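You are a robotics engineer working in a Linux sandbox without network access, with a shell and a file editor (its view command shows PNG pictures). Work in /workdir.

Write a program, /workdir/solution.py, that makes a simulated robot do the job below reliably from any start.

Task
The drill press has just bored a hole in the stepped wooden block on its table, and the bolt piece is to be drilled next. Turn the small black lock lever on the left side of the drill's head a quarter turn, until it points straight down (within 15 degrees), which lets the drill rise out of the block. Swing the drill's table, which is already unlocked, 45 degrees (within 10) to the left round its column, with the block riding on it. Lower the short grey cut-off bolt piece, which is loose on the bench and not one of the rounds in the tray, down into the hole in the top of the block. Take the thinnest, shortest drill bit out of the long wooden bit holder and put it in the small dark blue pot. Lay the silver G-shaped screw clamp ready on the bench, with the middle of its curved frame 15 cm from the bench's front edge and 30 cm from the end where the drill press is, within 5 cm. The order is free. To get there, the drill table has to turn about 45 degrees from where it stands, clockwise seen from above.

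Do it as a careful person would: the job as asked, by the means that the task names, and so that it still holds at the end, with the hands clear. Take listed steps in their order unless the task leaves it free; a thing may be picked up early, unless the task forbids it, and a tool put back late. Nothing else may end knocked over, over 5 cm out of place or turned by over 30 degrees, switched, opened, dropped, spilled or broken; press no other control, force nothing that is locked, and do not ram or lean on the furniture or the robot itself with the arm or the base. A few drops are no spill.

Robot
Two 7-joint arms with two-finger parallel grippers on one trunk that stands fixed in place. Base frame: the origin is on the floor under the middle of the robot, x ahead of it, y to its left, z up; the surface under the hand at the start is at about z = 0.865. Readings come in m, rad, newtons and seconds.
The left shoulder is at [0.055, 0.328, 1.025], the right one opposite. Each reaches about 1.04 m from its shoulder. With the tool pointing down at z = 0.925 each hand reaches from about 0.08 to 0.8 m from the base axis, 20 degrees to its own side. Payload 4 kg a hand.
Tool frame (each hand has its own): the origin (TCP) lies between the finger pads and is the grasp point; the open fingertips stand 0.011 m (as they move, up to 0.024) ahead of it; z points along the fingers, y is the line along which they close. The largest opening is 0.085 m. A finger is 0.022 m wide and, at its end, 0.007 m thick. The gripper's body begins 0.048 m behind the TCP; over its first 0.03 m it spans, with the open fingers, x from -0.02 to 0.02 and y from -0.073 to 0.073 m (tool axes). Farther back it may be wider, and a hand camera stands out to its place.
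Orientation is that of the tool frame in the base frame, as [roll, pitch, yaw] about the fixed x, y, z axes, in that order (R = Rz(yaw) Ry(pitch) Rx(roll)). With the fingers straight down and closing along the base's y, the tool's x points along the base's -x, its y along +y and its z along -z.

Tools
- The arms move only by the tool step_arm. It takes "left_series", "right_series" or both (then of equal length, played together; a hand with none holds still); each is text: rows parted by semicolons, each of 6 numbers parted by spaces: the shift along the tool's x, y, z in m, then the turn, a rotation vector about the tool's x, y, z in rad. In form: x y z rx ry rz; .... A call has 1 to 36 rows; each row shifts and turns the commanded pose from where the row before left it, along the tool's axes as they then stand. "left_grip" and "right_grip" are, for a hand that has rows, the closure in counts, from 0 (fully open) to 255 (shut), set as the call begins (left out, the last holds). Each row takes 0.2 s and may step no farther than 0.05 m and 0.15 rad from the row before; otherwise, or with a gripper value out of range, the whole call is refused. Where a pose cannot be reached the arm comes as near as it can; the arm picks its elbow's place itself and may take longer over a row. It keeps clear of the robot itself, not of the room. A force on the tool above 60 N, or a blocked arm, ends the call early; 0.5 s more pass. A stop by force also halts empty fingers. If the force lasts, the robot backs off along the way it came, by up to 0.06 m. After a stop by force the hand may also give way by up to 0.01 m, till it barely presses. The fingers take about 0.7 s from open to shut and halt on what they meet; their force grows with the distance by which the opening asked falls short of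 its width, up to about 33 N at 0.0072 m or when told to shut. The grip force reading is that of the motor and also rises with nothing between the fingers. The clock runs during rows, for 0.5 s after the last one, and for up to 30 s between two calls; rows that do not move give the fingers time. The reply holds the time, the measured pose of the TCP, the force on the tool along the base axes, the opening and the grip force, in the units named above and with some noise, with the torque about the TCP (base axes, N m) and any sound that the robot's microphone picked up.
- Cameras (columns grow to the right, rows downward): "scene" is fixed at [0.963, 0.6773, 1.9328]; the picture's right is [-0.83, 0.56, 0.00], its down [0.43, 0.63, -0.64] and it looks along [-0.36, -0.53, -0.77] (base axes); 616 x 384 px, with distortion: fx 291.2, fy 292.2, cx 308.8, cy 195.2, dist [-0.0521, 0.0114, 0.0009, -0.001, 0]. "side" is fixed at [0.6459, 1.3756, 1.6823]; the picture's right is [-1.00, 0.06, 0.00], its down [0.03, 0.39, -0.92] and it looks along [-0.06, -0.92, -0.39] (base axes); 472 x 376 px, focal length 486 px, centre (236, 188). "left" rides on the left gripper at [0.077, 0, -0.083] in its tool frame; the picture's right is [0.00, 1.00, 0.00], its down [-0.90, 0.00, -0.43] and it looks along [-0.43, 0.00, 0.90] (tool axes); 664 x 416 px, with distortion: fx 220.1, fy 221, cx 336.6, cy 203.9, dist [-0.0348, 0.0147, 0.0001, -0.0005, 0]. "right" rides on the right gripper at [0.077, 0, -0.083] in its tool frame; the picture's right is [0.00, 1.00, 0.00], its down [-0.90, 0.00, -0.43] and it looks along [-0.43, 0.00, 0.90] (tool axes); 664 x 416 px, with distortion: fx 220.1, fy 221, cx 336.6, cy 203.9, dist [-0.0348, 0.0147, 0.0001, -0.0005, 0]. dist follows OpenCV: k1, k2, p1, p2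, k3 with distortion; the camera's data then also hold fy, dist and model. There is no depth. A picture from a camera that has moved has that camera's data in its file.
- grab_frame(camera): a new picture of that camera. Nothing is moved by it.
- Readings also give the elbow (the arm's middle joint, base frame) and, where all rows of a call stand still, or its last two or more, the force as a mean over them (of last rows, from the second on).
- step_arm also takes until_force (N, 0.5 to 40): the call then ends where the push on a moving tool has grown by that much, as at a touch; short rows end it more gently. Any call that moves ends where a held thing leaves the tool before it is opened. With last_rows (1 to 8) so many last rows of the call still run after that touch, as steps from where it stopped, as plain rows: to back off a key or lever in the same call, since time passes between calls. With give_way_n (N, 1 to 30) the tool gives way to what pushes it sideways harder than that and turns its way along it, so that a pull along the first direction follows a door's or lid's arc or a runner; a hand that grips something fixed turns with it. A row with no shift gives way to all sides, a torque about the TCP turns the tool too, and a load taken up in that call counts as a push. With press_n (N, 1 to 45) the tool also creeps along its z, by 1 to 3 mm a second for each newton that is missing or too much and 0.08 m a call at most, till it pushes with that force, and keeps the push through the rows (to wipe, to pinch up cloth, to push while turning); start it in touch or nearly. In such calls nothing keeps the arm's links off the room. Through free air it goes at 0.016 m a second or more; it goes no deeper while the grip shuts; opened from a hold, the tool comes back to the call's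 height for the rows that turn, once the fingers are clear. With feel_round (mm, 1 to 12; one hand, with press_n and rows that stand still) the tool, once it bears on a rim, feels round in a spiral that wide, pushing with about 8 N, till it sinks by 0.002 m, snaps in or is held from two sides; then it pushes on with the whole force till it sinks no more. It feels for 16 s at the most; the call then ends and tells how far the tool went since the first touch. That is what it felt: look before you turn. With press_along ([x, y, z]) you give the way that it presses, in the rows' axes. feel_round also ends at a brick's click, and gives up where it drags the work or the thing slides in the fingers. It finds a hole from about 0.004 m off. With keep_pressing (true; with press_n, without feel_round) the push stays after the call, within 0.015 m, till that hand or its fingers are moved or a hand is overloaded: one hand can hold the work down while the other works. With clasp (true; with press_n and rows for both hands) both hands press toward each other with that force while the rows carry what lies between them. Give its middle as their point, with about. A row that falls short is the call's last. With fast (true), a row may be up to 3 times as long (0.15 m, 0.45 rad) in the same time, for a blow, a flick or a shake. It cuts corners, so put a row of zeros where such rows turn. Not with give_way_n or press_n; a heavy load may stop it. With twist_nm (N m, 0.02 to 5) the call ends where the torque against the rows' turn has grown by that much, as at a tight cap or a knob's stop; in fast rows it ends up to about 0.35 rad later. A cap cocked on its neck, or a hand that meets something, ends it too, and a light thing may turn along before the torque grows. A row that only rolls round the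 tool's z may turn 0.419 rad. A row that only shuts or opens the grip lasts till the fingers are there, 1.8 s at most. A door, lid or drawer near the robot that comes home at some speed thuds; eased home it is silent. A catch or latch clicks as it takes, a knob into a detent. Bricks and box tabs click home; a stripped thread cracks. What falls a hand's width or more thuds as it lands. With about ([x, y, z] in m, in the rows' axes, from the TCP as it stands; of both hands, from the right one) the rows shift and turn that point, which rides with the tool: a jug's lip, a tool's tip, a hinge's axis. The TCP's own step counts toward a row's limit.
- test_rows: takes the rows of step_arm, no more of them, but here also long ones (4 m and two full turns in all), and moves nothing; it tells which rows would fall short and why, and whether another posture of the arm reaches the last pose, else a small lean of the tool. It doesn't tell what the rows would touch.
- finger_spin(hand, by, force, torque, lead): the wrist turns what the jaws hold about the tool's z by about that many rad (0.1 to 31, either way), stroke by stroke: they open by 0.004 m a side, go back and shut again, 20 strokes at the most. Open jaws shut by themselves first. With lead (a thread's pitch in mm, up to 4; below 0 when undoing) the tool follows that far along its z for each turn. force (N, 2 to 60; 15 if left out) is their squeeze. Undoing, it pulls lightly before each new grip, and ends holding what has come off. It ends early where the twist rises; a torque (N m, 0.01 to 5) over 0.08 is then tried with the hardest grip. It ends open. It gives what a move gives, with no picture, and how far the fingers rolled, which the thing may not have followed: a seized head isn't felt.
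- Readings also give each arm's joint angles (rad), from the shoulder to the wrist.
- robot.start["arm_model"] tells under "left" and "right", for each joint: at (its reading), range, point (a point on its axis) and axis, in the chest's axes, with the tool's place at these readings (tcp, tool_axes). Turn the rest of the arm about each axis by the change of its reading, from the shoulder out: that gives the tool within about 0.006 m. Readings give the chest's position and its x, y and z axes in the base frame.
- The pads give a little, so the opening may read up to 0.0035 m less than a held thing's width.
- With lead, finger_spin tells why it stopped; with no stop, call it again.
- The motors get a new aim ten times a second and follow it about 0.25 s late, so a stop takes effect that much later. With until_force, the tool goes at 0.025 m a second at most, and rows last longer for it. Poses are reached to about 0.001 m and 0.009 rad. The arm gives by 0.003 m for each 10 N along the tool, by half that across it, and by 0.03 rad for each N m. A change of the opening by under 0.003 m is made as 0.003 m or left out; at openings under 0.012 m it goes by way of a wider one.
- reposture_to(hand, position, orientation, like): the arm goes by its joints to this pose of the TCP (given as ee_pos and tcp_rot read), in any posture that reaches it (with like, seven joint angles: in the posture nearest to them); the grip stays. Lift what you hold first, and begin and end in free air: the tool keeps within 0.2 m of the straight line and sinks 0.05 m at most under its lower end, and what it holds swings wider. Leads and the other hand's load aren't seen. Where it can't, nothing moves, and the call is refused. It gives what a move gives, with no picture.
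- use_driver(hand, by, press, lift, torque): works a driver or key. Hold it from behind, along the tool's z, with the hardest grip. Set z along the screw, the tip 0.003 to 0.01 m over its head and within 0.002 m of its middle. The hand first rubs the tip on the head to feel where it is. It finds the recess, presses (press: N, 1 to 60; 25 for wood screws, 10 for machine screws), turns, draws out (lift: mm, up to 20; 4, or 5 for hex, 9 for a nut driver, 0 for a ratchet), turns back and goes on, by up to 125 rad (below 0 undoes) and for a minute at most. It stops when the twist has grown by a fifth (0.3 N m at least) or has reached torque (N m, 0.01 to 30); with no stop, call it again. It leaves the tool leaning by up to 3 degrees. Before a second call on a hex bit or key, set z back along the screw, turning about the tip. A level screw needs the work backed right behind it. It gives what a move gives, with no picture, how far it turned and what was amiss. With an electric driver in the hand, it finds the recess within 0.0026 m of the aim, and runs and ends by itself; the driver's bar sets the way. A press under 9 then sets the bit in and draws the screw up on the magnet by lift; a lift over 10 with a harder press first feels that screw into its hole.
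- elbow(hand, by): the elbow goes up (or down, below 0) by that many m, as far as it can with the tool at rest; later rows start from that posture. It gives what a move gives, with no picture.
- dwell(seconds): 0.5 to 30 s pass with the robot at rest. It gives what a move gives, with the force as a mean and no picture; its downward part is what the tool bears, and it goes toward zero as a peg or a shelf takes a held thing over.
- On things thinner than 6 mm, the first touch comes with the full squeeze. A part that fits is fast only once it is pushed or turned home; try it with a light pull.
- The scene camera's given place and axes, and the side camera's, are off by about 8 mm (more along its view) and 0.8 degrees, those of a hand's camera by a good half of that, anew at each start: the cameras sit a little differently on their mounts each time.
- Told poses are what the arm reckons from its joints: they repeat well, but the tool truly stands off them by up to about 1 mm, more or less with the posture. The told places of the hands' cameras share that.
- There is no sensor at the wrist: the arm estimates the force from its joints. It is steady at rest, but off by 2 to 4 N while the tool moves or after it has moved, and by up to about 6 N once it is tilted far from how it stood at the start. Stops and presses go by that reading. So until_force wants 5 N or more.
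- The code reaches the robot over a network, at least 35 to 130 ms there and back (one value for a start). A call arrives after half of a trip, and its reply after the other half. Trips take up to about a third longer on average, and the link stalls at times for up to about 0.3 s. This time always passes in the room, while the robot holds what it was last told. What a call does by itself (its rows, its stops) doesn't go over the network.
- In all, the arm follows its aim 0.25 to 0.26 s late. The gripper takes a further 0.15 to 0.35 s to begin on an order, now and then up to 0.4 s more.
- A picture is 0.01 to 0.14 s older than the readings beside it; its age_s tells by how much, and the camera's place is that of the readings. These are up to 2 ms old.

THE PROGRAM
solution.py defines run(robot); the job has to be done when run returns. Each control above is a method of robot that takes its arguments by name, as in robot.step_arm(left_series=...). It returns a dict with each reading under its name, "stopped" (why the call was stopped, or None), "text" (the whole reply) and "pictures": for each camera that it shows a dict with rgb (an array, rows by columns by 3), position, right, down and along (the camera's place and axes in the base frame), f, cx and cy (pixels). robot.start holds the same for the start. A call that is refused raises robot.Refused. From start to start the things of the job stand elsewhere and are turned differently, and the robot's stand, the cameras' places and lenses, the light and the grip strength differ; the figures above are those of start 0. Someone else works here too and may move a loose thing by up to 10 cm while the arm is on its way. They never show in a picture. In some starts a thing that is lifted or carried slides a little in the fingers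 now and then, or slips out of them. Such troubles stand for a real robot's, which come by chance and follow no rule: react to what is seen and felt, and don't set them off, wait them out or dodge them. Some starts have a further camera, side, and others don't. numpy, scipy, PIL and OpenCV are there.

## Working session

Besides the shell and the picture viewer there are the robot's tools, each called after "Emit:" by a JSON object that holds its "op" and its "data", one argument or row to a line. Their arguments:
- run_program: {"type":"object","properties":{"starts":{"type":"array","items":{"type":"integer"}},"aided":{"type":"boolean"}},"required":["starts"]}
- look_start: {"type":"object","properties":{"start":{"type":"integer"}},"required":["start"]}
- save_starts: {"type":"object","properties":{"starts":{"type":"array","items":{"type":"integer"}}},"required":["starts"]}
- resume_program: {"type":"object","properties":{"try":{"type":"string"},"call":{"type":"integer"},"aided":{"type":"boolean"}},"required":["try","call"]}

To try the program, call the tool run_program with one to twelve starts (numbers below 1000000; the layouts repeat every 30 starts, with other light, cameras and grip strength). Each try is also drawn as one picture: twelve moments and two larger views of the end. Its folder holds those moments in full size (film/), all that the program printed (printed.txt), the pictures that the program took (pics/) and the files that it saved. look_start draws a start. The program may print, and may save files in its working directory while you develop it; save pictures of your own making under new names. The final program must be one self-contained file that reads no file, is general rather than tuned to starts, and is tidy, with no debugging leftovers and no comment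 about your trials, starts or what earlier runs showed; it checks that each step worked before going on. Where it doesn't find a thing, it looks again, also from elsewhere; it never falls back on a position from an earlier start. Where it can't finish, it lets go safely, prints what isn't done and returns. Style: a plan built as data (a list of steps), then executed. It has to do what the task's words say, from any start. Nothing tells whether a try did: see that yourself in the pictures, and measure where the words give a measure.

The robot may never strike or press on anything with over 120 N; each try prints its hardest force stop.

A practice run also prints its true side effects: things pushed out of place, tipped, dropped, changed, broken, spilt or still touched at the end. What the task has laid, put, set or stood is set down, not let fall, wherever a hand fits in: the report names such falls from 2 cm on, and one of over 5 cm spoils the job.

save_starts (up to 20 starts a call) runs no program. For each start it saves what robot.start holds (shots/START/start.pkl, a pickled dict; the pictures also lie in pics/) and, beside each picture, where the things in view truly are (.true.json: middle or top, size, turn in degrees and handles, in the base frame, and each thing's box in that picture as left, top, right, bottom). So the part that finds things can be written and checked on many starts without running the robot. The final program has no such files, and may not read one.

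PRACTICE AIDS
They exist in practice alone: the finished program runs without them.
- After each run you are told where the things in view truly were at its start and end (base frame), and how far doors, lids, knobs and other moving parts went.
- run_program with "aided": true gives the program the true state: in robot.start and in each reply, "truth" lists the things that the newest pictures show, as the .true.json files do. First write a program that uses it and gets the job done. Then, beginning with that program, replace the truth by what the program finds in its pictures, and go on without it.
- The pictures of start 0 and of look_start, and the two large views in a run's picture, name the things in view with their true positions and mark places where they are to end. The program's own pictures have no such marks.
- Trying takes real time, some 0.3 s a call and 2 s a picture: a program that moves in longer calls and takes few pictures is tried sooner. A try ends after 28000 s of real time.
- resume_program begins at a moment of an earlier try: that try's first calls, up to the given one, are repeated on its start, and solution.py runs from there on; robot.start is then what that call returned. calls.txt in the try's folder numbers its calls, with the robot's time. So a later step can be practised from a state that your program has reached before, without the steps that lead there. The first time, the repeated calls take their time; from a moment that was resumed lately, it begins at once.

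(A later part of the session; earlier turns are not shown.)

View /workdir/v.png

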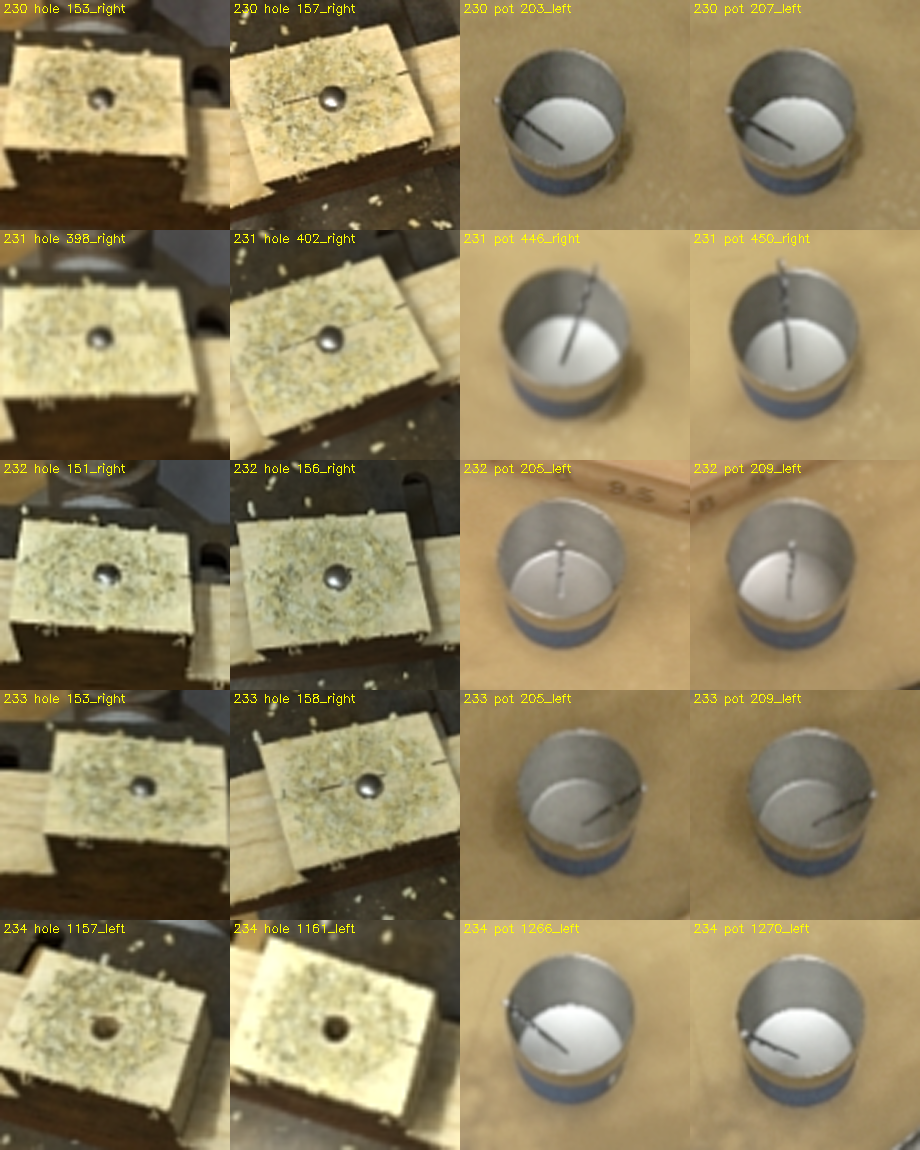

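View /workdir/runs/070_start234/film.png

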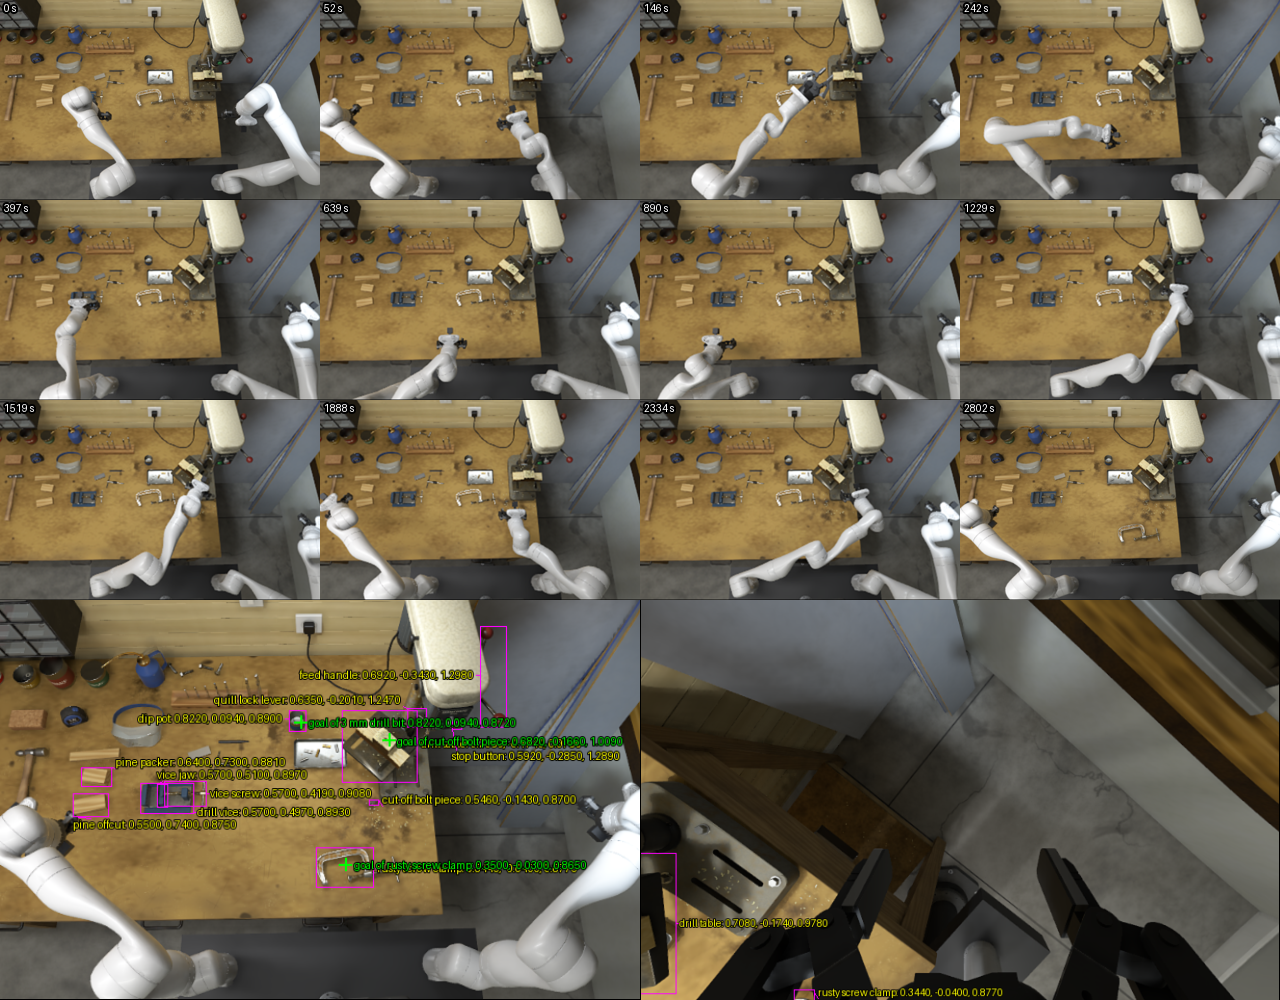

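```bash
cd /workdir && cat p6_scene.py
```

```text
# ---------------------------------------------------------------- looking

SURVEY = {  # for each hand: the place looked at in the bench's frame, distance, azimuth and pitch
    "left": (((0.42, 0.65, 0), 0.45, 0, 75), ((0.25, 0.45, 0), 0.33, -30, 85), ((0.62, 0.42, 0), 0.38, -20, 60),
             ((0.62, 0.70, 0), 0.36, 5, 60)),
    "right": (((0.28, 0.25, 0), 0.40, 15, 75), ((0.22, 0.42, 0), 0.33, 45, 80), ((0.47, 0.14, 0.05), 0.34, -35, 55))}
SWEEP = corners((0.15, 0.40, 0.65), (0.25, 0.50, 0.75), (0,))


class Scene:
    """Where the things on the bench are, which of that is unsure, and the ways to see them."""

    def __init__(self, robot):
        self.cell = Cell(robot)
        self.at, self.unsure, self.inside = {}, set(), set()
        self.surveys, self.table_shots, self.before = [], [], {}
        self.lever_angle, self.drill_is_up = 0.0, False

    def note(self, name, frame):
        """Keep where a thing is, so that the arms stay clear of it."""
        self.at[name] = frame
        self.cell.room[name] = KINDS[name][1].solids(frame) if frame.fallen else SHAPES[name](frame)

    def note_taking(self, name):
        """Keep where a thing is taken from, and the pictures so far, which show what else lies about."""
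        self.before[name] = self.at[name].origin, [shot for arm in self.cell.arms.values() for shot in arm.mount.shots]

    def solids(self, *names):
        return [solid for name in names for solid in self.cell.room.get(name, ())]

    def is_known(self, name):
        return name in self.at and name not in self.unsure

    def know(self, name):
        """Where a thing is; if that is unsure, it is looked for first."""
        if name in self.unsure:
            getattr(self, f"see_{name}", partial(self.seek, name))()
            self.unsure.discard(name)
        return self.at[name]

    def find_bench(self):
        """Find the bench's corner by the drill, from where the hands stand or else from over the front edge."""
        shots = [arm.look() for arm in self.cell.arms.values()]
        for y in (None, -0.45, -0.2):
            if y:
                self.cell.room["bench"] = [Solid(Frame(np.zeros(3)), (0.2, -2, 0), (2, 2, BENCH_HEIGHT + 0.1)),
                                           Solid(Frame(np.zeros(3)), (0.5, -2, 0), (2, 2, 2))]
                shots.append(self.cell.arms["right"].observe(vantages(np.array([0.25, y, BENCH_HEIGHT]), 0.45, 90, 85)))
            surplus, bench = BENCH.candidates(shots, np.array([0.3, -0.4, BENCH_HEIGHT]), (0.2, 0.45), 1)[0]
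            if surplus > 0:
                self.at["bench"], self.surveys = bench, shots
                self.cell.room.update(bench_room(bench), head=[Solid(bench, (0.32, -0.1, 0), (0.9, 0.25, 1))],
                                      holder=[Solid(bench, (0.6, 0.4, 0), (0.9, 1.0, 0.15))])
                return
        raise Trouble("the bench's corner is not to be seen")

    def survey(self):
        """Look the bench over with both hands, and note the drill and the loose things roughly."""
        bench = self.at["bench"]
        for hand, views in SURVEY.items():
            arm = self.cell.use(self.cell.arms[hand])
            for target, *view in views:
                with suppress(NoWay):
                    self.surveys.append(arm.observe(vantages(bench.to_base(target), *view)))
        bench = self.at["bench"] = fit(self.surveys, bench, (0.005, 0.005, 0, 1), pattern=BENCH.pattern)[1]
        self.cell.room.update(bench_room(bench))
        surplus, drill = DRILL.candidates(self.surveys, bench.to_base((0.55, 0.15, 0)), (0.25, 0.2), 2, bench.yaw)[0]
        if surplus < 0:
            raise Trouble("the drill press is not to be seen")
        self.note("drill", drill)
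        self.note("table", drill)
        self.note_head(drill)
        self.note_block_under_drill()
        for name in ("holder", "clamp", "pot", "bolt"):
            self.note(name, self.sightings(name, self.surveys, *self.whole_bench())[0][1])
        self.note("bit", self.at["holder"].moved((0, 0, BIT_FOOT)))
        self.unsure |= {"head", "bit", "clamp", "pot", "bolt"}

    def whole_bench(self):
        half = np.array(BENCH_SIZE) / 2
        return self.at["bench"].to_base((*half, 0)), half

    def ledges(self):
        """The solids on top of which a thing may land instead of on the bench, with their names."""
        return [("drill", self.cell.room["drill"][0]), ("table", self.cell.room["table"][0]),
                *(("block", solid) for solid in self.cell.room["block"])]

    def ground_under(self, point):
        tops = [solid.top for _, solid in self.ledges() if solid.distance(at_height(point, solid.top)) < 1e-6]
        return at_height(point, max([BENCH_HEIGHT] + [top for top in tops if top < point[2] + 0.015]))

    def doubt(self, name, frame):
        """How much speaks against a sighting: it is on no surface, in another thing, or lay there before this fell."""
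        place = frame.origin
        others = self.solids("drill", "block", *({"holder", "clamp", "pot"} - self.unsure - {name}) & set(self.at))
        floats = norm(self.ground_under(place) - place) > 0.001
        if floats or any(solid.distance(place + 0.005 * UP) < 0.001 for solid in others):
            return 1.0
        kind = KINDS[name][frame.fallen]
        taken_from, shots = self.before.get(name, (place, ()))
        has_moved = isinstance(kind, SmallRod) and norm(place - taken_from) > 0.03
        return 0.5 * presence(shots, *kind.solids(frame)) if has_moved else 0.0

    def sightings(self, name, shots, middle, reach):
        """Where a loose thing may be, the likeliest first, each with how sure that is."""
        kinds = [kind for kind in KINDS[name] if kind.pattern and (name in self.before or not kind.fallen)]
        areas = [(at_height(middle, BENCH_HEIGHT), reach)]
        if len(KINDS[name]) > 1 and name in self.before:
            areas += [(at_height(solid.middle, solid.top), 0.14) for _, solid in self.ledges()
                      if solid.distance(at_height(middle, solid.top)) < np.max(reach)]
        per_metre = 0 if name in ("holder", "clamp") else 40  # small things have many lookalikes
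        found = [pair for kind, (place, span) in product(kinds, areas)
                 for pair in kind.candidates(shots, place, span, 2 + int(per_metre * np.max(span)))]
        found = [(surplus - self.doubt(name, frame), frame) for surplus, frame in found]
        return sorted(found, key=lambda pair: -pair[0])

    def views_of(self, target, distance=0.27, pitch=68, aside=22):
        """Two close pictures of a place, from the side of the nearer shoulder."""
        shoulder = min((arm.shoulder for arm in self.cell.arms.values()), key=lambda point: norm(point - target))
        azimuth = bearing(target - shoulder)
        return self.cell.observe(*(vantages(target, distance, azimuth + side * aside, pitch) for side in (1, -1)))

    def suggestions(self, name):
        """Places to look for a loose thing, and from how steeply above and how far aside to look: where it
        last was, then what old and new pictures of the whole bench suggest."""
        last = self.at[name].origin
        yield last, 68, 22
        yield at_height(last, BENCH_HEIGHT), 48, 40
        for fresh in (False, True):
            if fresh:
                spots = self.at["bench"].to_base(SWEEP)
                self.surveys = self.cell.observe(*(vantages(spot, 0.3, 0, 70) for spot in spots))
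            if fresh or name not in self.before:
                for _, frame in self.sightings(name, self.surveys, *self.whole_bench())[:3]:
                    yield frame.origin, 68, 22

    def seek(self, name):
        """Find a loose thing in close pictures that are aimed at it; give those."""
        for place, *view in self.suggestions(name):
            with suppress(NoWay):
                for _ in range(3):
                    shots = self.views_of(place + 0.02 * UP, 0.27, *view)
                    for reach in (0.02, 0.17):
                        surplus, frame = self.sightings(name, shots, place, reach)[0]
                        aimed = norm((frame.origin - place)[:2]) < 0.04
                        if aimed and surplus > 0.05 * (reach < 0.05):
                            self.note(name, frame)
                            return shots
                    if aimed or surplus < -0.08:
                        break
                    place = frame.origin
        raise Lost(f"the {name} is not to be seen")

    def is_on_table(self, name):
        return self.at[name].origin[2] > BENCH_HEIGHT + 0.1

    def is_still_there(self, name, arm):
        """Whether the hand that has come to a thing sees it in its place; notes what it sees."""
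        if self.is_on_table(name):
            return True
        frame = KINDS[name][self.at[name].fallen].recheck(arm.look(), self.at[name])
        if frame:
            self.note(name, frame)
        else:
            self.unsure.add(name)
        return bool(frame)

    def bare_spots(self, near):
        """Places where the bench is bare and clear of the drill's table, the nearest first."""
        spots = lattice(near - 0.3, near + 0.3, 0.03, BENCH_HEIGHT).reshape(-1, 3)
        around = spots[:, None] + np.vstack([circle(0.015, 0, 6), circle(0.04, 0)])
        good = evidence(self.surveys, "wood", around).mean(1) > 0.85
        good &= self.at["bench"].to_local(spots)[:, :2].min(1) > 0.12
        for solid in self.solids("drill", "wall", "holder", "pot", "clamp"):
            good &= solid.distance(spots) > 0.07
        good &= norm((spots - self.at["drill"].origin)[:, :2]) > 0.3
        return sorted(spots[good], key=lambda spot: norm(spot - near))

    # ------------------------------------------------------------ the drill press

    def note_head(self, frame):
        """Note the head and its lever by a frame at the column's foot that is turned like the head."""
        self.note("head", frame.moved(-COLUMN_FROM_LEVER))
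        self.cell.room["lever"] = lock_lever(self.at["head"], self.lever_angle)

    def note_block_under_drill(self):
        quill = self.at["head"].to_base(QUILL_FROM_LEVER)
        self.note("block", Frame(at_height(quill, BENCH_HEIGHT + BLOCK_TOP), self.at["table"].yaw))

    def see_head(self):
        """Measure the head's place, the lever's angle and the chuck's height."""
        head = self.at["head"]
        shots = self.cell.observe(*(vantages(head.to_base((0, -0.01, -0.02)), distance, head.yaw + azimuth, pitch, 0.5)
                                    for distance, azimuth, pitch in ((0.26, -52, 14), (0.22, -80, 22))))
        heads = [self.at["drill"].moved(yaw=yaw).moved(-COLUMN_FROM_LEVER) for yaw in range(-15, 16)]
        head = max(heads, key=lambda frame: sharpness(shots, drill_head(frame)))
        score, head = fit(shots, head, (0.002, 0.003, 0.001, 1), drill_head(head))
        if score < 0.35:
            raise Trouble("the drill's head is not to be made out")
        screens = drill_head(head)
        self.lever_angle = max(range(-20, 101, 2), key=lambda angle: sharpness(shots, lock_lever(head, angle), screens))
        self.note_head(head.moved(COLUMN_FROM_LEVER))
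        self.drill_is_up = collar_height(shots[0], head) > -0.07
        if not self.drill_is_up:
            self.note_block_under_drill()

    def table_angle(self):
        return self.at["drill"].yaw - self.at["table"].yaw

    def note_table(self, angle):
        """Note the table at this angle, with the block riding on it."""
        old, new, riding = self.at["table"], self.at["drill"].moved(yaw=-angle), self.at["block"]
        self.note("block", new.moved(old.to_local(riding.origin), riding.yaw - old.yaw))
        self.note("table", new)

    @contextmanager
    def table_imagined_at(self, angle):
        true_angle = self.table_angle()
        self.note_table(angle)
        try:
            yield
        finally:
            self.note_table(true_angle)

    def see_table(self):
        """Measure the table's angle and the place of the block on it; give the pictures."""
        azimuth = self.at["table"].yaw / 2 - 30
        shots = self.cell.observe(*(vantages(self.at["block"].origin, distance, azimuth + aside, pitch, 0.6)
                                    for distance, aside, pitch in ((0.24, 10, 50), (0.17, -10, 72))))
        drill, screens = self.at["drill"], self.solids("head")
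        self.note_table(max(range(-6, 66), key=lambda a: sharpness(shots, drill_table(drill.moved(yaw=-a)), screens)))
        frame = self.at["block"]
        for spread in (0.008, 0.002):
            score, frame = fit(shots, frame, (spread, spread, 0, 400 * spread), block(frame), screens=screens)
        if score < 0.35:
            raise Trouble("the block is not to be made out on the table")
        self.note("block", frame)
        if "table" in self.unsure:
            self.table_shots = shots
        return shots

    # ------------------------------------------------------------ the bolt piece and the drill bit

    def see_hole(self, shot):
        """Measure the block's place by its hole, in a close picture from above."""
        self.note("block", fit([shot], self.at["block"], (0.006, 0.006, 0, 2), block(self.at["block"]), HOLE)[1])

    def finds_on_table(self, name):
        """Whether a thing has fallen on the drill's table; it shows there only by comparison with earlier pictures."""
        arms = {arm.mount: arm for arm in self.cell.arms.values()}
        with suppress(NoWay, cv2.error):
            shots = [Retake(self.cell.use(arms[old.mount]).observe([Way([old.tool])]), old) for old in self.table_shots]
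            for surplus, frame in self.sightings(name, shots, self.at["block"].origin, 0.02)[:1]:
                if surplus > -0.25:
                    self.note(name, frame)
                    return True
        return False

    def see_bolt(self):
        """Find the bolt; once it has left the fingers, it may be in the hole or on the drill's table."""
        distance = norm((self.at["bolt"].origin - self.at["block"].origin)[:2]) if "bolt" in self.before else np.inf
        if distance < 0.04 and shows_bolt(self.see_table(), self.at["block"]):
            self.inside.add("bolt")
        elif not (distance < 0.25 and self.table_shots and self.finds_on_table("bolt")):
            self.seek("bolt")

    def see_holder(self):
        """Measure the holder, and tell its thin end from the other by the bits that stand in it; give the pictures."""
        shots = self.views_of(self.at["holder"].to_base((0, -0.136, 0.04)), 0.26, 48)
        frame = self.sightings("holder", shots, self.at["holder"].to_base((0, -0.136, 0)), 0.2)[0][1]
        fits = [fit(shots, end, (0.003, 0.003, 0, 1), holder(end)) for end in (frame, frame.moved((0, -0.272, 0), 180))]
        score, frame = max(fits, key=lambda pair: pair[0])
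        if score < 0.22:
            raise Trouble("the bit holder is not to be made out")
        self.note("holder", frame)
        return shots

    def see_bit(self):
        """Find the thinnest bit: in the pot if it was let go near that, else in the holder or lying about."""
        if self.at["bit"].fallen and norm(self.at["bit"].origin - self.at["pot"].origin) < 0.08:
            shots, pot = self.seek("pot"), self.at["pot"]
            if shows_bit(shots, pot) or shows_bit(self.views_of(pot.origin, 0.22, 80, 50), pot):
                return self.inside.add("bit")
        shots = self.see_holder()
        slot = self.at["holder"].moved((0, 0, BIT_FOOT))
        if sharpness(shots, BIT.solids(slot)[:1]) > 0.14:
            self.note("bit", slot)
        else:
            self.seek("bit")


def collar_height(shot, head):
    """Height of the chuck's black collar over the lever's pivot."""
    axis = head.to_base(QUILL_FROM_LEVER)
    heights = np.arange(-0.115, -0.045, 0.001)
    face = 0.02 * heading(bearing(shot.place - axis) + np.linspace(-45, 45, 9))
    light = np.median(shot.sample(shot.light, axis + heights[:, None, None] * UP + face)[0], 1)
    return float(heights[ndimage.uniform_filter1d(light, 15).argmin()])


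def shows_bolt(shots, block):
    """Whether the bolt's shiny top fills the block's hole, and nothing stands up from there or lies beside it."""
    top, above = block.to_base(disc(0.003, 0.002, 0.001)), block.to_base(disc(0.002, 0.016, 0.001))
    around = block.to_base(np.stack([circle(radius, 0.002, 36) for radius in (0.010, 0.012, 0.014, 0.016)]))
    shine = [shot.sample(shot.steel, top)[0].mean() + np.ptp(shot.sample(shot.light, top)[0]) / 2 for shot in shots]
    stray = [max(shot.sample(shot.odd, above)[0].mean(), shot.sample(shot.odd, around)[0].mean(0).max())
             for shot in shots]
    return np.mean(shine) > 1.1 and min(stray) < 0.6


def shows_bit(shots, pot):
    """Whether a thin dark streak lies over that part of the pot's floor which shows through its mouth."""
    floor = pot.to_base(disc(0.019, POT_FLOOR, 0.0007))
    for shot in shots:
        dark, seen = shot.sample(shot.dark_lines, floor)
        seen &= norm((shot.on_level(shot.project(floor), pot.origin[2] + POT_HEIGHT) - pot.origin)[:, :2]) < 0.02
        if np.sort(dark * seen)[-20:].mean() > 0.4:
            return True
    return False


def is_over_pot(shot, pot):
    """Whether no bench shows, between or beside the fingers, where the pot's mouth should be."""
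    return shot.sample(shot.wood, pot.to_base(disc(0.019, POT_HEIGHT, 0.0007)))[0].mean() < 0.025
```

```bash
cd /workdir && cat p5_things.py
```

```text
# ---------------------------------------------------------------- the things on the bench

# The bench's frame stands at its front corner by the drill, with x toward the wall and y along its front edge.
BENCH_SIZE = (0.9, 1.44)
BENCH = Kind([("bright_wood", 2, rectangle((0.003, 0.003), (0.015, 0.6), 0, 0.006)),
              ("bright_wood", -2, rectangle((-0.015, 0.003), (-0.003, 0.6), 0, 0.006)),
              ("bright_wood", 2, rectangle((0.003, 0.003), (0.3, 0.015), 0, 0.006)),
              ("bright_wood", -2, rectangle((0.003, -0.015), (0.3, -0.003), 0, 0.006))],
             None, (0.6,), 0.005, range(-20, 21, 2))


def bench_room(frame):
    """The bench, the layers over it that small things and larger tools take up, and the wall with its lamp."""
    depth, length = BENCH_SIZE
    layers = {"bench": 0.0, "clutter": 0.035, "tools": 0.075}
    room = {name: [Solid(frame, (0, 0, -1), (depth, length, height))] for name, height in layers.items()}
    room["wall"] = [Solid(frame, (depth, -2, -1), (2, 3, 2)), Solid(frame, (depth - 0.14, 0.85, 0), (2, 3, 2)),
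                    Solid(frame, (0.1, -2, 0.76), (2, 3, 2))]
    return room


def drill_foot(frame):
    """The base plate and the column, in a frame at the column's foot that is turned like the bench's."""
    return [Solid(frame, (-0.235, -0.087, 0), (0.056, 0.087, 0.031), 0.02), rod(frame, 0.023, 0, 0.4)]


def drill_table(frame):
    """The table, in a frame at the column's foot that turns with it."""
    return [Solid(frame, (-0.216, -0.082, 0.111), (-0.047, 0.082, 0.122))]


def drill_head(frame):
    """The head, its belt cover, spring cap and lever hub, and the column, in a frame at the lock lever's pivot."""
    return [Solid(frame, (-0.046, -0.105, -0.007), (0.184, -0.021, 0.085), 0.008),
            Solid(frame, (-0.045, -0.126, 0.091), (0.334, 0.0, 0.146), 0.038),
            rod(frame.moved((0.049, 0, 0.028), 90, 90), 0.023, -0.019, -0.005),
            rod(frame.moved(yaw=90, lean=90), 0.0075, -0.018, 0.009),
            rod(frame.moved(COLUMN_FROM_LEVER), 0.023, 0.2, 0.385)]


def drill_fittings(frame):
    """The buttons, cover knob, feed handles, motor, chuck and drill, and the air above, in the head's frame."""
    return [Solid(frame, (-0.062, -0.105, -0.007), (0, -0.028, 0.09)),
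            Solid(frame, (0.095, 0, 0.11), (0.125, 0.03, 0.145)),
            Solid(frame, (-0.085, -0.195, -0.13), (0.18, -0.105, 0.19)),
            rod(frame.moved((0.272, -0.063, 0)), 0.06, -0.08, 0.09),
            rod(frame.moved(QUILL_FROM_LEVER), 0.022, -0.15, 0), rod(frame.moved(QUILL_FROM_LEVER), 0.005, -0.22, 0),
            Solid(frame, (-0.045, -0.195, 0.146), (0.334, 0, 0.6))]


def lock_lever(frame, angle):
    """The lever, in the head's frame, when it is turned down from level by this angle."""
    along = frame.moved(yaw=180, lean=90 + angle)
    return [rod(along, 0.007, 0.028, 0.06), rod(along, 0.0035, 0.006, 0.028)]


def block(frame):
    """The stepped block, in a frame at the mouth of its hole."""
    return [Solid(frame, (-0.025, -0.079, -0.046), (0.025, 0.092, -0.024)),
            Solid(frame, (-0.025, -0.029, -0.024), (0.025, 0.032, 0))]


COLUMN_FROM_LEVER = np.array([0.142, -0.063, -0.405])
QUILL_FROM_LEVER = np.array([0.012, -0.063, 0])
BLOCK_TOP = 0.168
HOLE = [("dark_spots", 1, np.vstack([circle(0.0015, 0, 6), circle(0.0037, 0)])),
        ("dark_spots", -1, circle(0.0066, 0, 24))]
DRILL = Kind([("steel", 1.5, rectangle((-0.225, -0.06), (0.045, 0.07), 0.015, 0.01)),
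              ("steel", 2.5, stroke([(-0.227, -0.06), (-0.227, 0.074), (0.04, 0.078)], 0.015)),
              ("steel", -3, stroke([(-0.252, -0.07), (-0.252, 0.102), (0.04, 0.102)], 0.015)),
              ("steel", -1, stroke([(-0.265, -0.07), (-0.265, 0.115), (0.04, 0.115)], 0.015))],
             lambda frame: drill_foot(frame) + drill_table(frame), (0.6, 0.25), 0.006, range(-30, 31, 3))

# The holder's frame stands under its thinnest bit. Its row of bits runs along -y: slot, width and length.
BITS = ((0, 0.003, 0.061), (1, 0.004, 0.075), (2, 0.005, 0.086), (3, 0.006, 0.093), (4, 0.007, 0.109),
        (5, 0.008, 0.117), (7, 0.010, 0.133), (8, 0.011, 0.142))
BIT_FOOT, BIT_SPACING = 0.008, 0.034


def holder(frame):
    """The holder, and the bits that stay in it."""
    bits = [rod(frame.moved((0, -BIT_SPACING * slot, BIT_FOOT)), width / 2, 0.023, length)
            for slot, width, length in BITS[1:]]
    return [Solid(frame, (-0.027, -0.297, 0), (0.027, 0.025, 0.031)), *bits]


HOLDER = Kind([("red", 3, rectangle((-0.025, -0.29), (0.025, 0.02), 0.015, 0.005)),
               ("red", -2, stroke([(0.045, 0.04), (0.045, -0.312), (-0.045, -0.312), (-0.045, 0.04),
                                   (0.045, 0.04)], 0.015)),
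               ("red", -0.5, rectangle((-0.02, 0.033), (0.02, 0.05), 0.015)),
               ("red", -0.5, rectangle((-0.02, -0.322), (0.02, -0.305), 0.015))],
              lambda frame: holder(frame)[:1], (0.4, 0.2), 0.006, range(-90, 90, 5))
BIT_RADIUS, BIT_LENGTH = BITS[0][1] / 2, BITS[0][2]
BIT = Kind([], lambda frame: [rod(frame, BIT_RADIUS, 0.027, BIT_LENGTH), *holder(frame.moved((0, 0, -BIT_FOOT)))],
           (0.29, 0.25), 0.0015)

POT_RADIUS, POT_HEIGHT, POT_FLOOR = 0.026, 0.05, 0.007
POT = Kind([("steel", 3, np.vstack([circle(0.008, 0.05, 6), circle(0.019, 0.05)])),
            ("blue", -1.5, circle(0.015, 0.05)), ("steel", -3, circle(0.04, 0.035, 24)),
            ("blue", -1.5, circle(0.045, 0.025)), ("blue", 2, circle(0.024, 0.005))],
           lambda frame: [rod(frame, POT_RADIUS, 0, POT_HEIGHT)], (0.3, 0.48), 0.004)

BOLT_RADIUS, BOLT_LENGTH = 0.00475, 0.027
BOLT = SmallRod([("metal", 3, circle(0.002, BOLT_LENGTH, 6)), ("metal", -2, circle(0.010, BOLT_LENGTH)),
                 ("metal", -1, circle(0.018, BOLT_LENGTH)), ("metal", -1, circle(0.012, 0))],
                lambda frame: [rod(frame, BOLT_RADIUS, 0, BOLT_LENGTH)], (0.75, 0.38, 0.5), 0.002)

# The clamp's frame stands in the middle of its G, with x toward the spine and the screw's handle toward -y.
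CLAMP_BOW = [(-0.04, -0.067), (-0.02, -0.069), (0.015, -0.072), (0.034, -0.06), (0.039, -0.03),
             (0.039, 0.03), (0.034, 0.06), (0.015, 0.072), (-0.02, 0.069), (-0.04, 0.065)]
CLAMP_SCREW = [(-0.037, -0.01), (-0.037, -0.15)]
CLAMP = Kind([("steel", 1.5, stroke(CLAMP_BOW, 0.016)), ("steel", 1, stroke(CLAMP_SCREW, 0.016)),
              ("steel", 1, stroke([(0.029, -0.055), (0.029, 0.055), (0.046, 0.04), (0.046, -0.04)], 0.016)),
              ("steel", -1.5, stroke([(-0.02, -0.051), (0.018, -0.051), (0.018, 0.051), (-0.04, 0.051)], 0.016)),
              ("steel", -1.5, stroke([(-0.02, -0.088), (0.025, -0.088), (0.058, -0.05), (0.058, 0.05), (0.025, 0.088),
                                      (-0.04, 0.086)], 0.016)),
              ("steel", -0.5, stroke([(-0.05, -0.09), (-0.05, -0.135), (-0.024, -0.135), (-0.024, -0.09)], 0.016))],
             None, (0.6,), 0.004, range(-180, 180, 5))


def clamp(frame):
    return [Solid(frame, (-0.048, -0.08, 0), (0.05, 0.08, 0.025), 0.015),
            Solid(frame, (-0.045, -0.16, 0), (-0.03, 0, 0.02)),
            Solid(frame, (-0.078, -0.156, 0), (0.003, -0.144, 0.02))]


def fallen_rod(radius, length, least, spacing, step):
    """The kind of a rod that lies flat. Its frame stands under its middle, with x along it."""
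    half = length / 2
    pattern = [("odd", 1, rectangle((0.002 - half, -0.4 * radius), (half - 0.002, 0.4 * radius), radius, 0.002)),
               ("odd", -1, border(half + 0.005, radius + 0.005, radius, 0.002)),
               ("odd", -0.3, rectangle((half + 0.004, -radius / 2), (half + 0.007, radius / 2), radius)),
               ("odd", -0.3, rectangle((-half - 0.004, -radius / 2), (-half - 0.007, radius / 2), radius))]
    return SmallRod(pattern, lambda frame: [rod(frame.moved((0, 0, radius), lean=90), radius, -half, half)],
                    least, spacing, range(0, 180, step), True)


KINDS = {  # as a thing is at first, and as it is once it has fallen over
    "holder": [HOLDER], "clamp": [CLAMP], "pot": [POT],
    "bolt": [BOLT, fallen_rod(BOLT_RADIUS, BOLT_LENGTH, (0.8, 0.38, 0.7), 0.002, 12)],
    "bit": [BIT, fallen_rod(BIT_RADIUS, BIT_LENGTH, (0.75, 0.35, 0.65), 0.0012, 4)]}
SHAPES = {"drill": lambda frame: drill_foot(frame) + [rod(frame, 0.04, 0, 0.16)],
          "table": lambda frame: drill_table(frame) + [Solid(frame, (-0.14, -0.03, 0.085), (0.09, 0.03, 0.12))],
          "head": lambda frame: drill_head(frame) + drill_fittings(frame),
          "bit": lambda frame: [rod(frame, BIT_RADIUS, 0, BIT_LENGTH)],
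          "block": block, "holder": holder, "clamp": clamp, "pot": POT.solids, "bolt": BOLT.solids}


def rod_balls(radius, length, foot, pitch):
    return np.array([[*(foot + along * UP @ aim(0, pitch)), radius] for along in np.arange(radius, length, 0.008)])


def upright_hold(name, radius, length, pad, height, pitch, cost):
    """The hold on an upright rod whose axis passes through this point of the pads at this height over its foot."""
    foot = np.array(pad) - height * UP @ aim(0, pitch)
    grasps = [(np.zeros(3), azimuth, 0, 0) for azimuth in range(0, 360, 12)]
    return Hold(name, 2 * radius, foot, pitch, rod_balls(radius, length, foot, pitch), grasps, cost)


def fallen_hold(name, radius, length, skews, shifts, pinch, pitch, cost, pace=PACE):
    """The hold on a lying rod that the fingertips' lower corners pinch this far from its nearer end, the foot.

    Lowering the wrist raises the rod toward upright. Where room is short, the fingers may come down askew or to one
    side; they turn the rod and draw it over as they shut.
    """
    corner = np.array([0.011 if pitch >= 90 else -0.011, 0, fingertip_reach(2 * radius)])
    foot = corner + (radius * UP - pinch * heading(0)) @ aim(0, pitch)
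    grasps = [((length / 2 - pinch) * heading(end) + about_up(end + skew) @ (pinch, aside, radius),
               end + skew + 180, 90, abs(skew) / 15 + (aside / 0.006) ** 2)
              for end, skew, aside in product((0, 180), both_ways(*skews), both_ways(*shifts))]
    return Hold(name, 2 * radius, foot, pitch - 90, rod_balls(radius, length, foot, pitch - 90), grasps, cost, pace)


def clamp_hold(point, width, azimuth, pitch, cost):
    """The hold across the clamp's frame at this point, with the hand leaning along it."""
    axes = aim(azimuth, pitch)
    place = np.array([*point, 0.004 + 0.011 * np.cos(np.radians(pitch))]) - 0.023 * axes[:, 2]
    outline = np.vstack([stroke(CLAMP_BOW, 0.015, 0.025), stroke(CLAMP_SCREW, 0.015, 0.025)])
    balls = np.c_[(outline - place) @ axes, np.full(len(outline), 0.012)]
    return Hold("clamp", width, -place @ axes, pitch, balls, [(np.zeros(3), azimuth, 0, 0)], cost + (90 - pitch) / 40)


HOLDS = {  # as in KINDS
    "bolt": [[upright_hold("bolt", BOLT_RADIUS, BOLT_LENGTH, (-0.0082, 0, 0.0221), 0.0118, *choice)
              for choice in ((50, 0), (40, 0.8), (62, 0.8), (76, 1.6))],
             [fallen_hold("bolt", BOLT_RADIUS, BOLT_LENGTH, (20, 40), (), *choice)
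              for choice in ((0.031, 90, 0), (0.03, 97, 0.5), (0.01, 75, 0.5), (0.012, 60, 0.5), (0.0135, 46, 1))]],
    "bit": [[upright_hold("bit", BIT_RADIUS, BIT_LENGTH, (-0.006, 0, 0.019), 0.052, *choice)
             for choice in ((42, 0), (30, 0.5), (20, 1))],
            [fallen_hold("bit", BIT_RADIUS, BIT_LENGTH, (10, 20, 35, 50), (0.007, 0.015), 0.031, pitch, 0, 0.006)
             for pitch in (54, 46, 38)]],
    "clamp": [[clamp_hold(point, width, along + flip, pitch, cost)
               for point, width, along, cost in (((0.037, -0.02), 0.025, 90, 0), ((0.037, 0.005), 0.025, 90, 1),
                                                 ((0.037, 0.025), 0.025, 90, 2), ((-0.002, -0.071), 0.019, 0, 4))
               for pitch in (90, 75, 60) for flip in (0, 180)]]}
```

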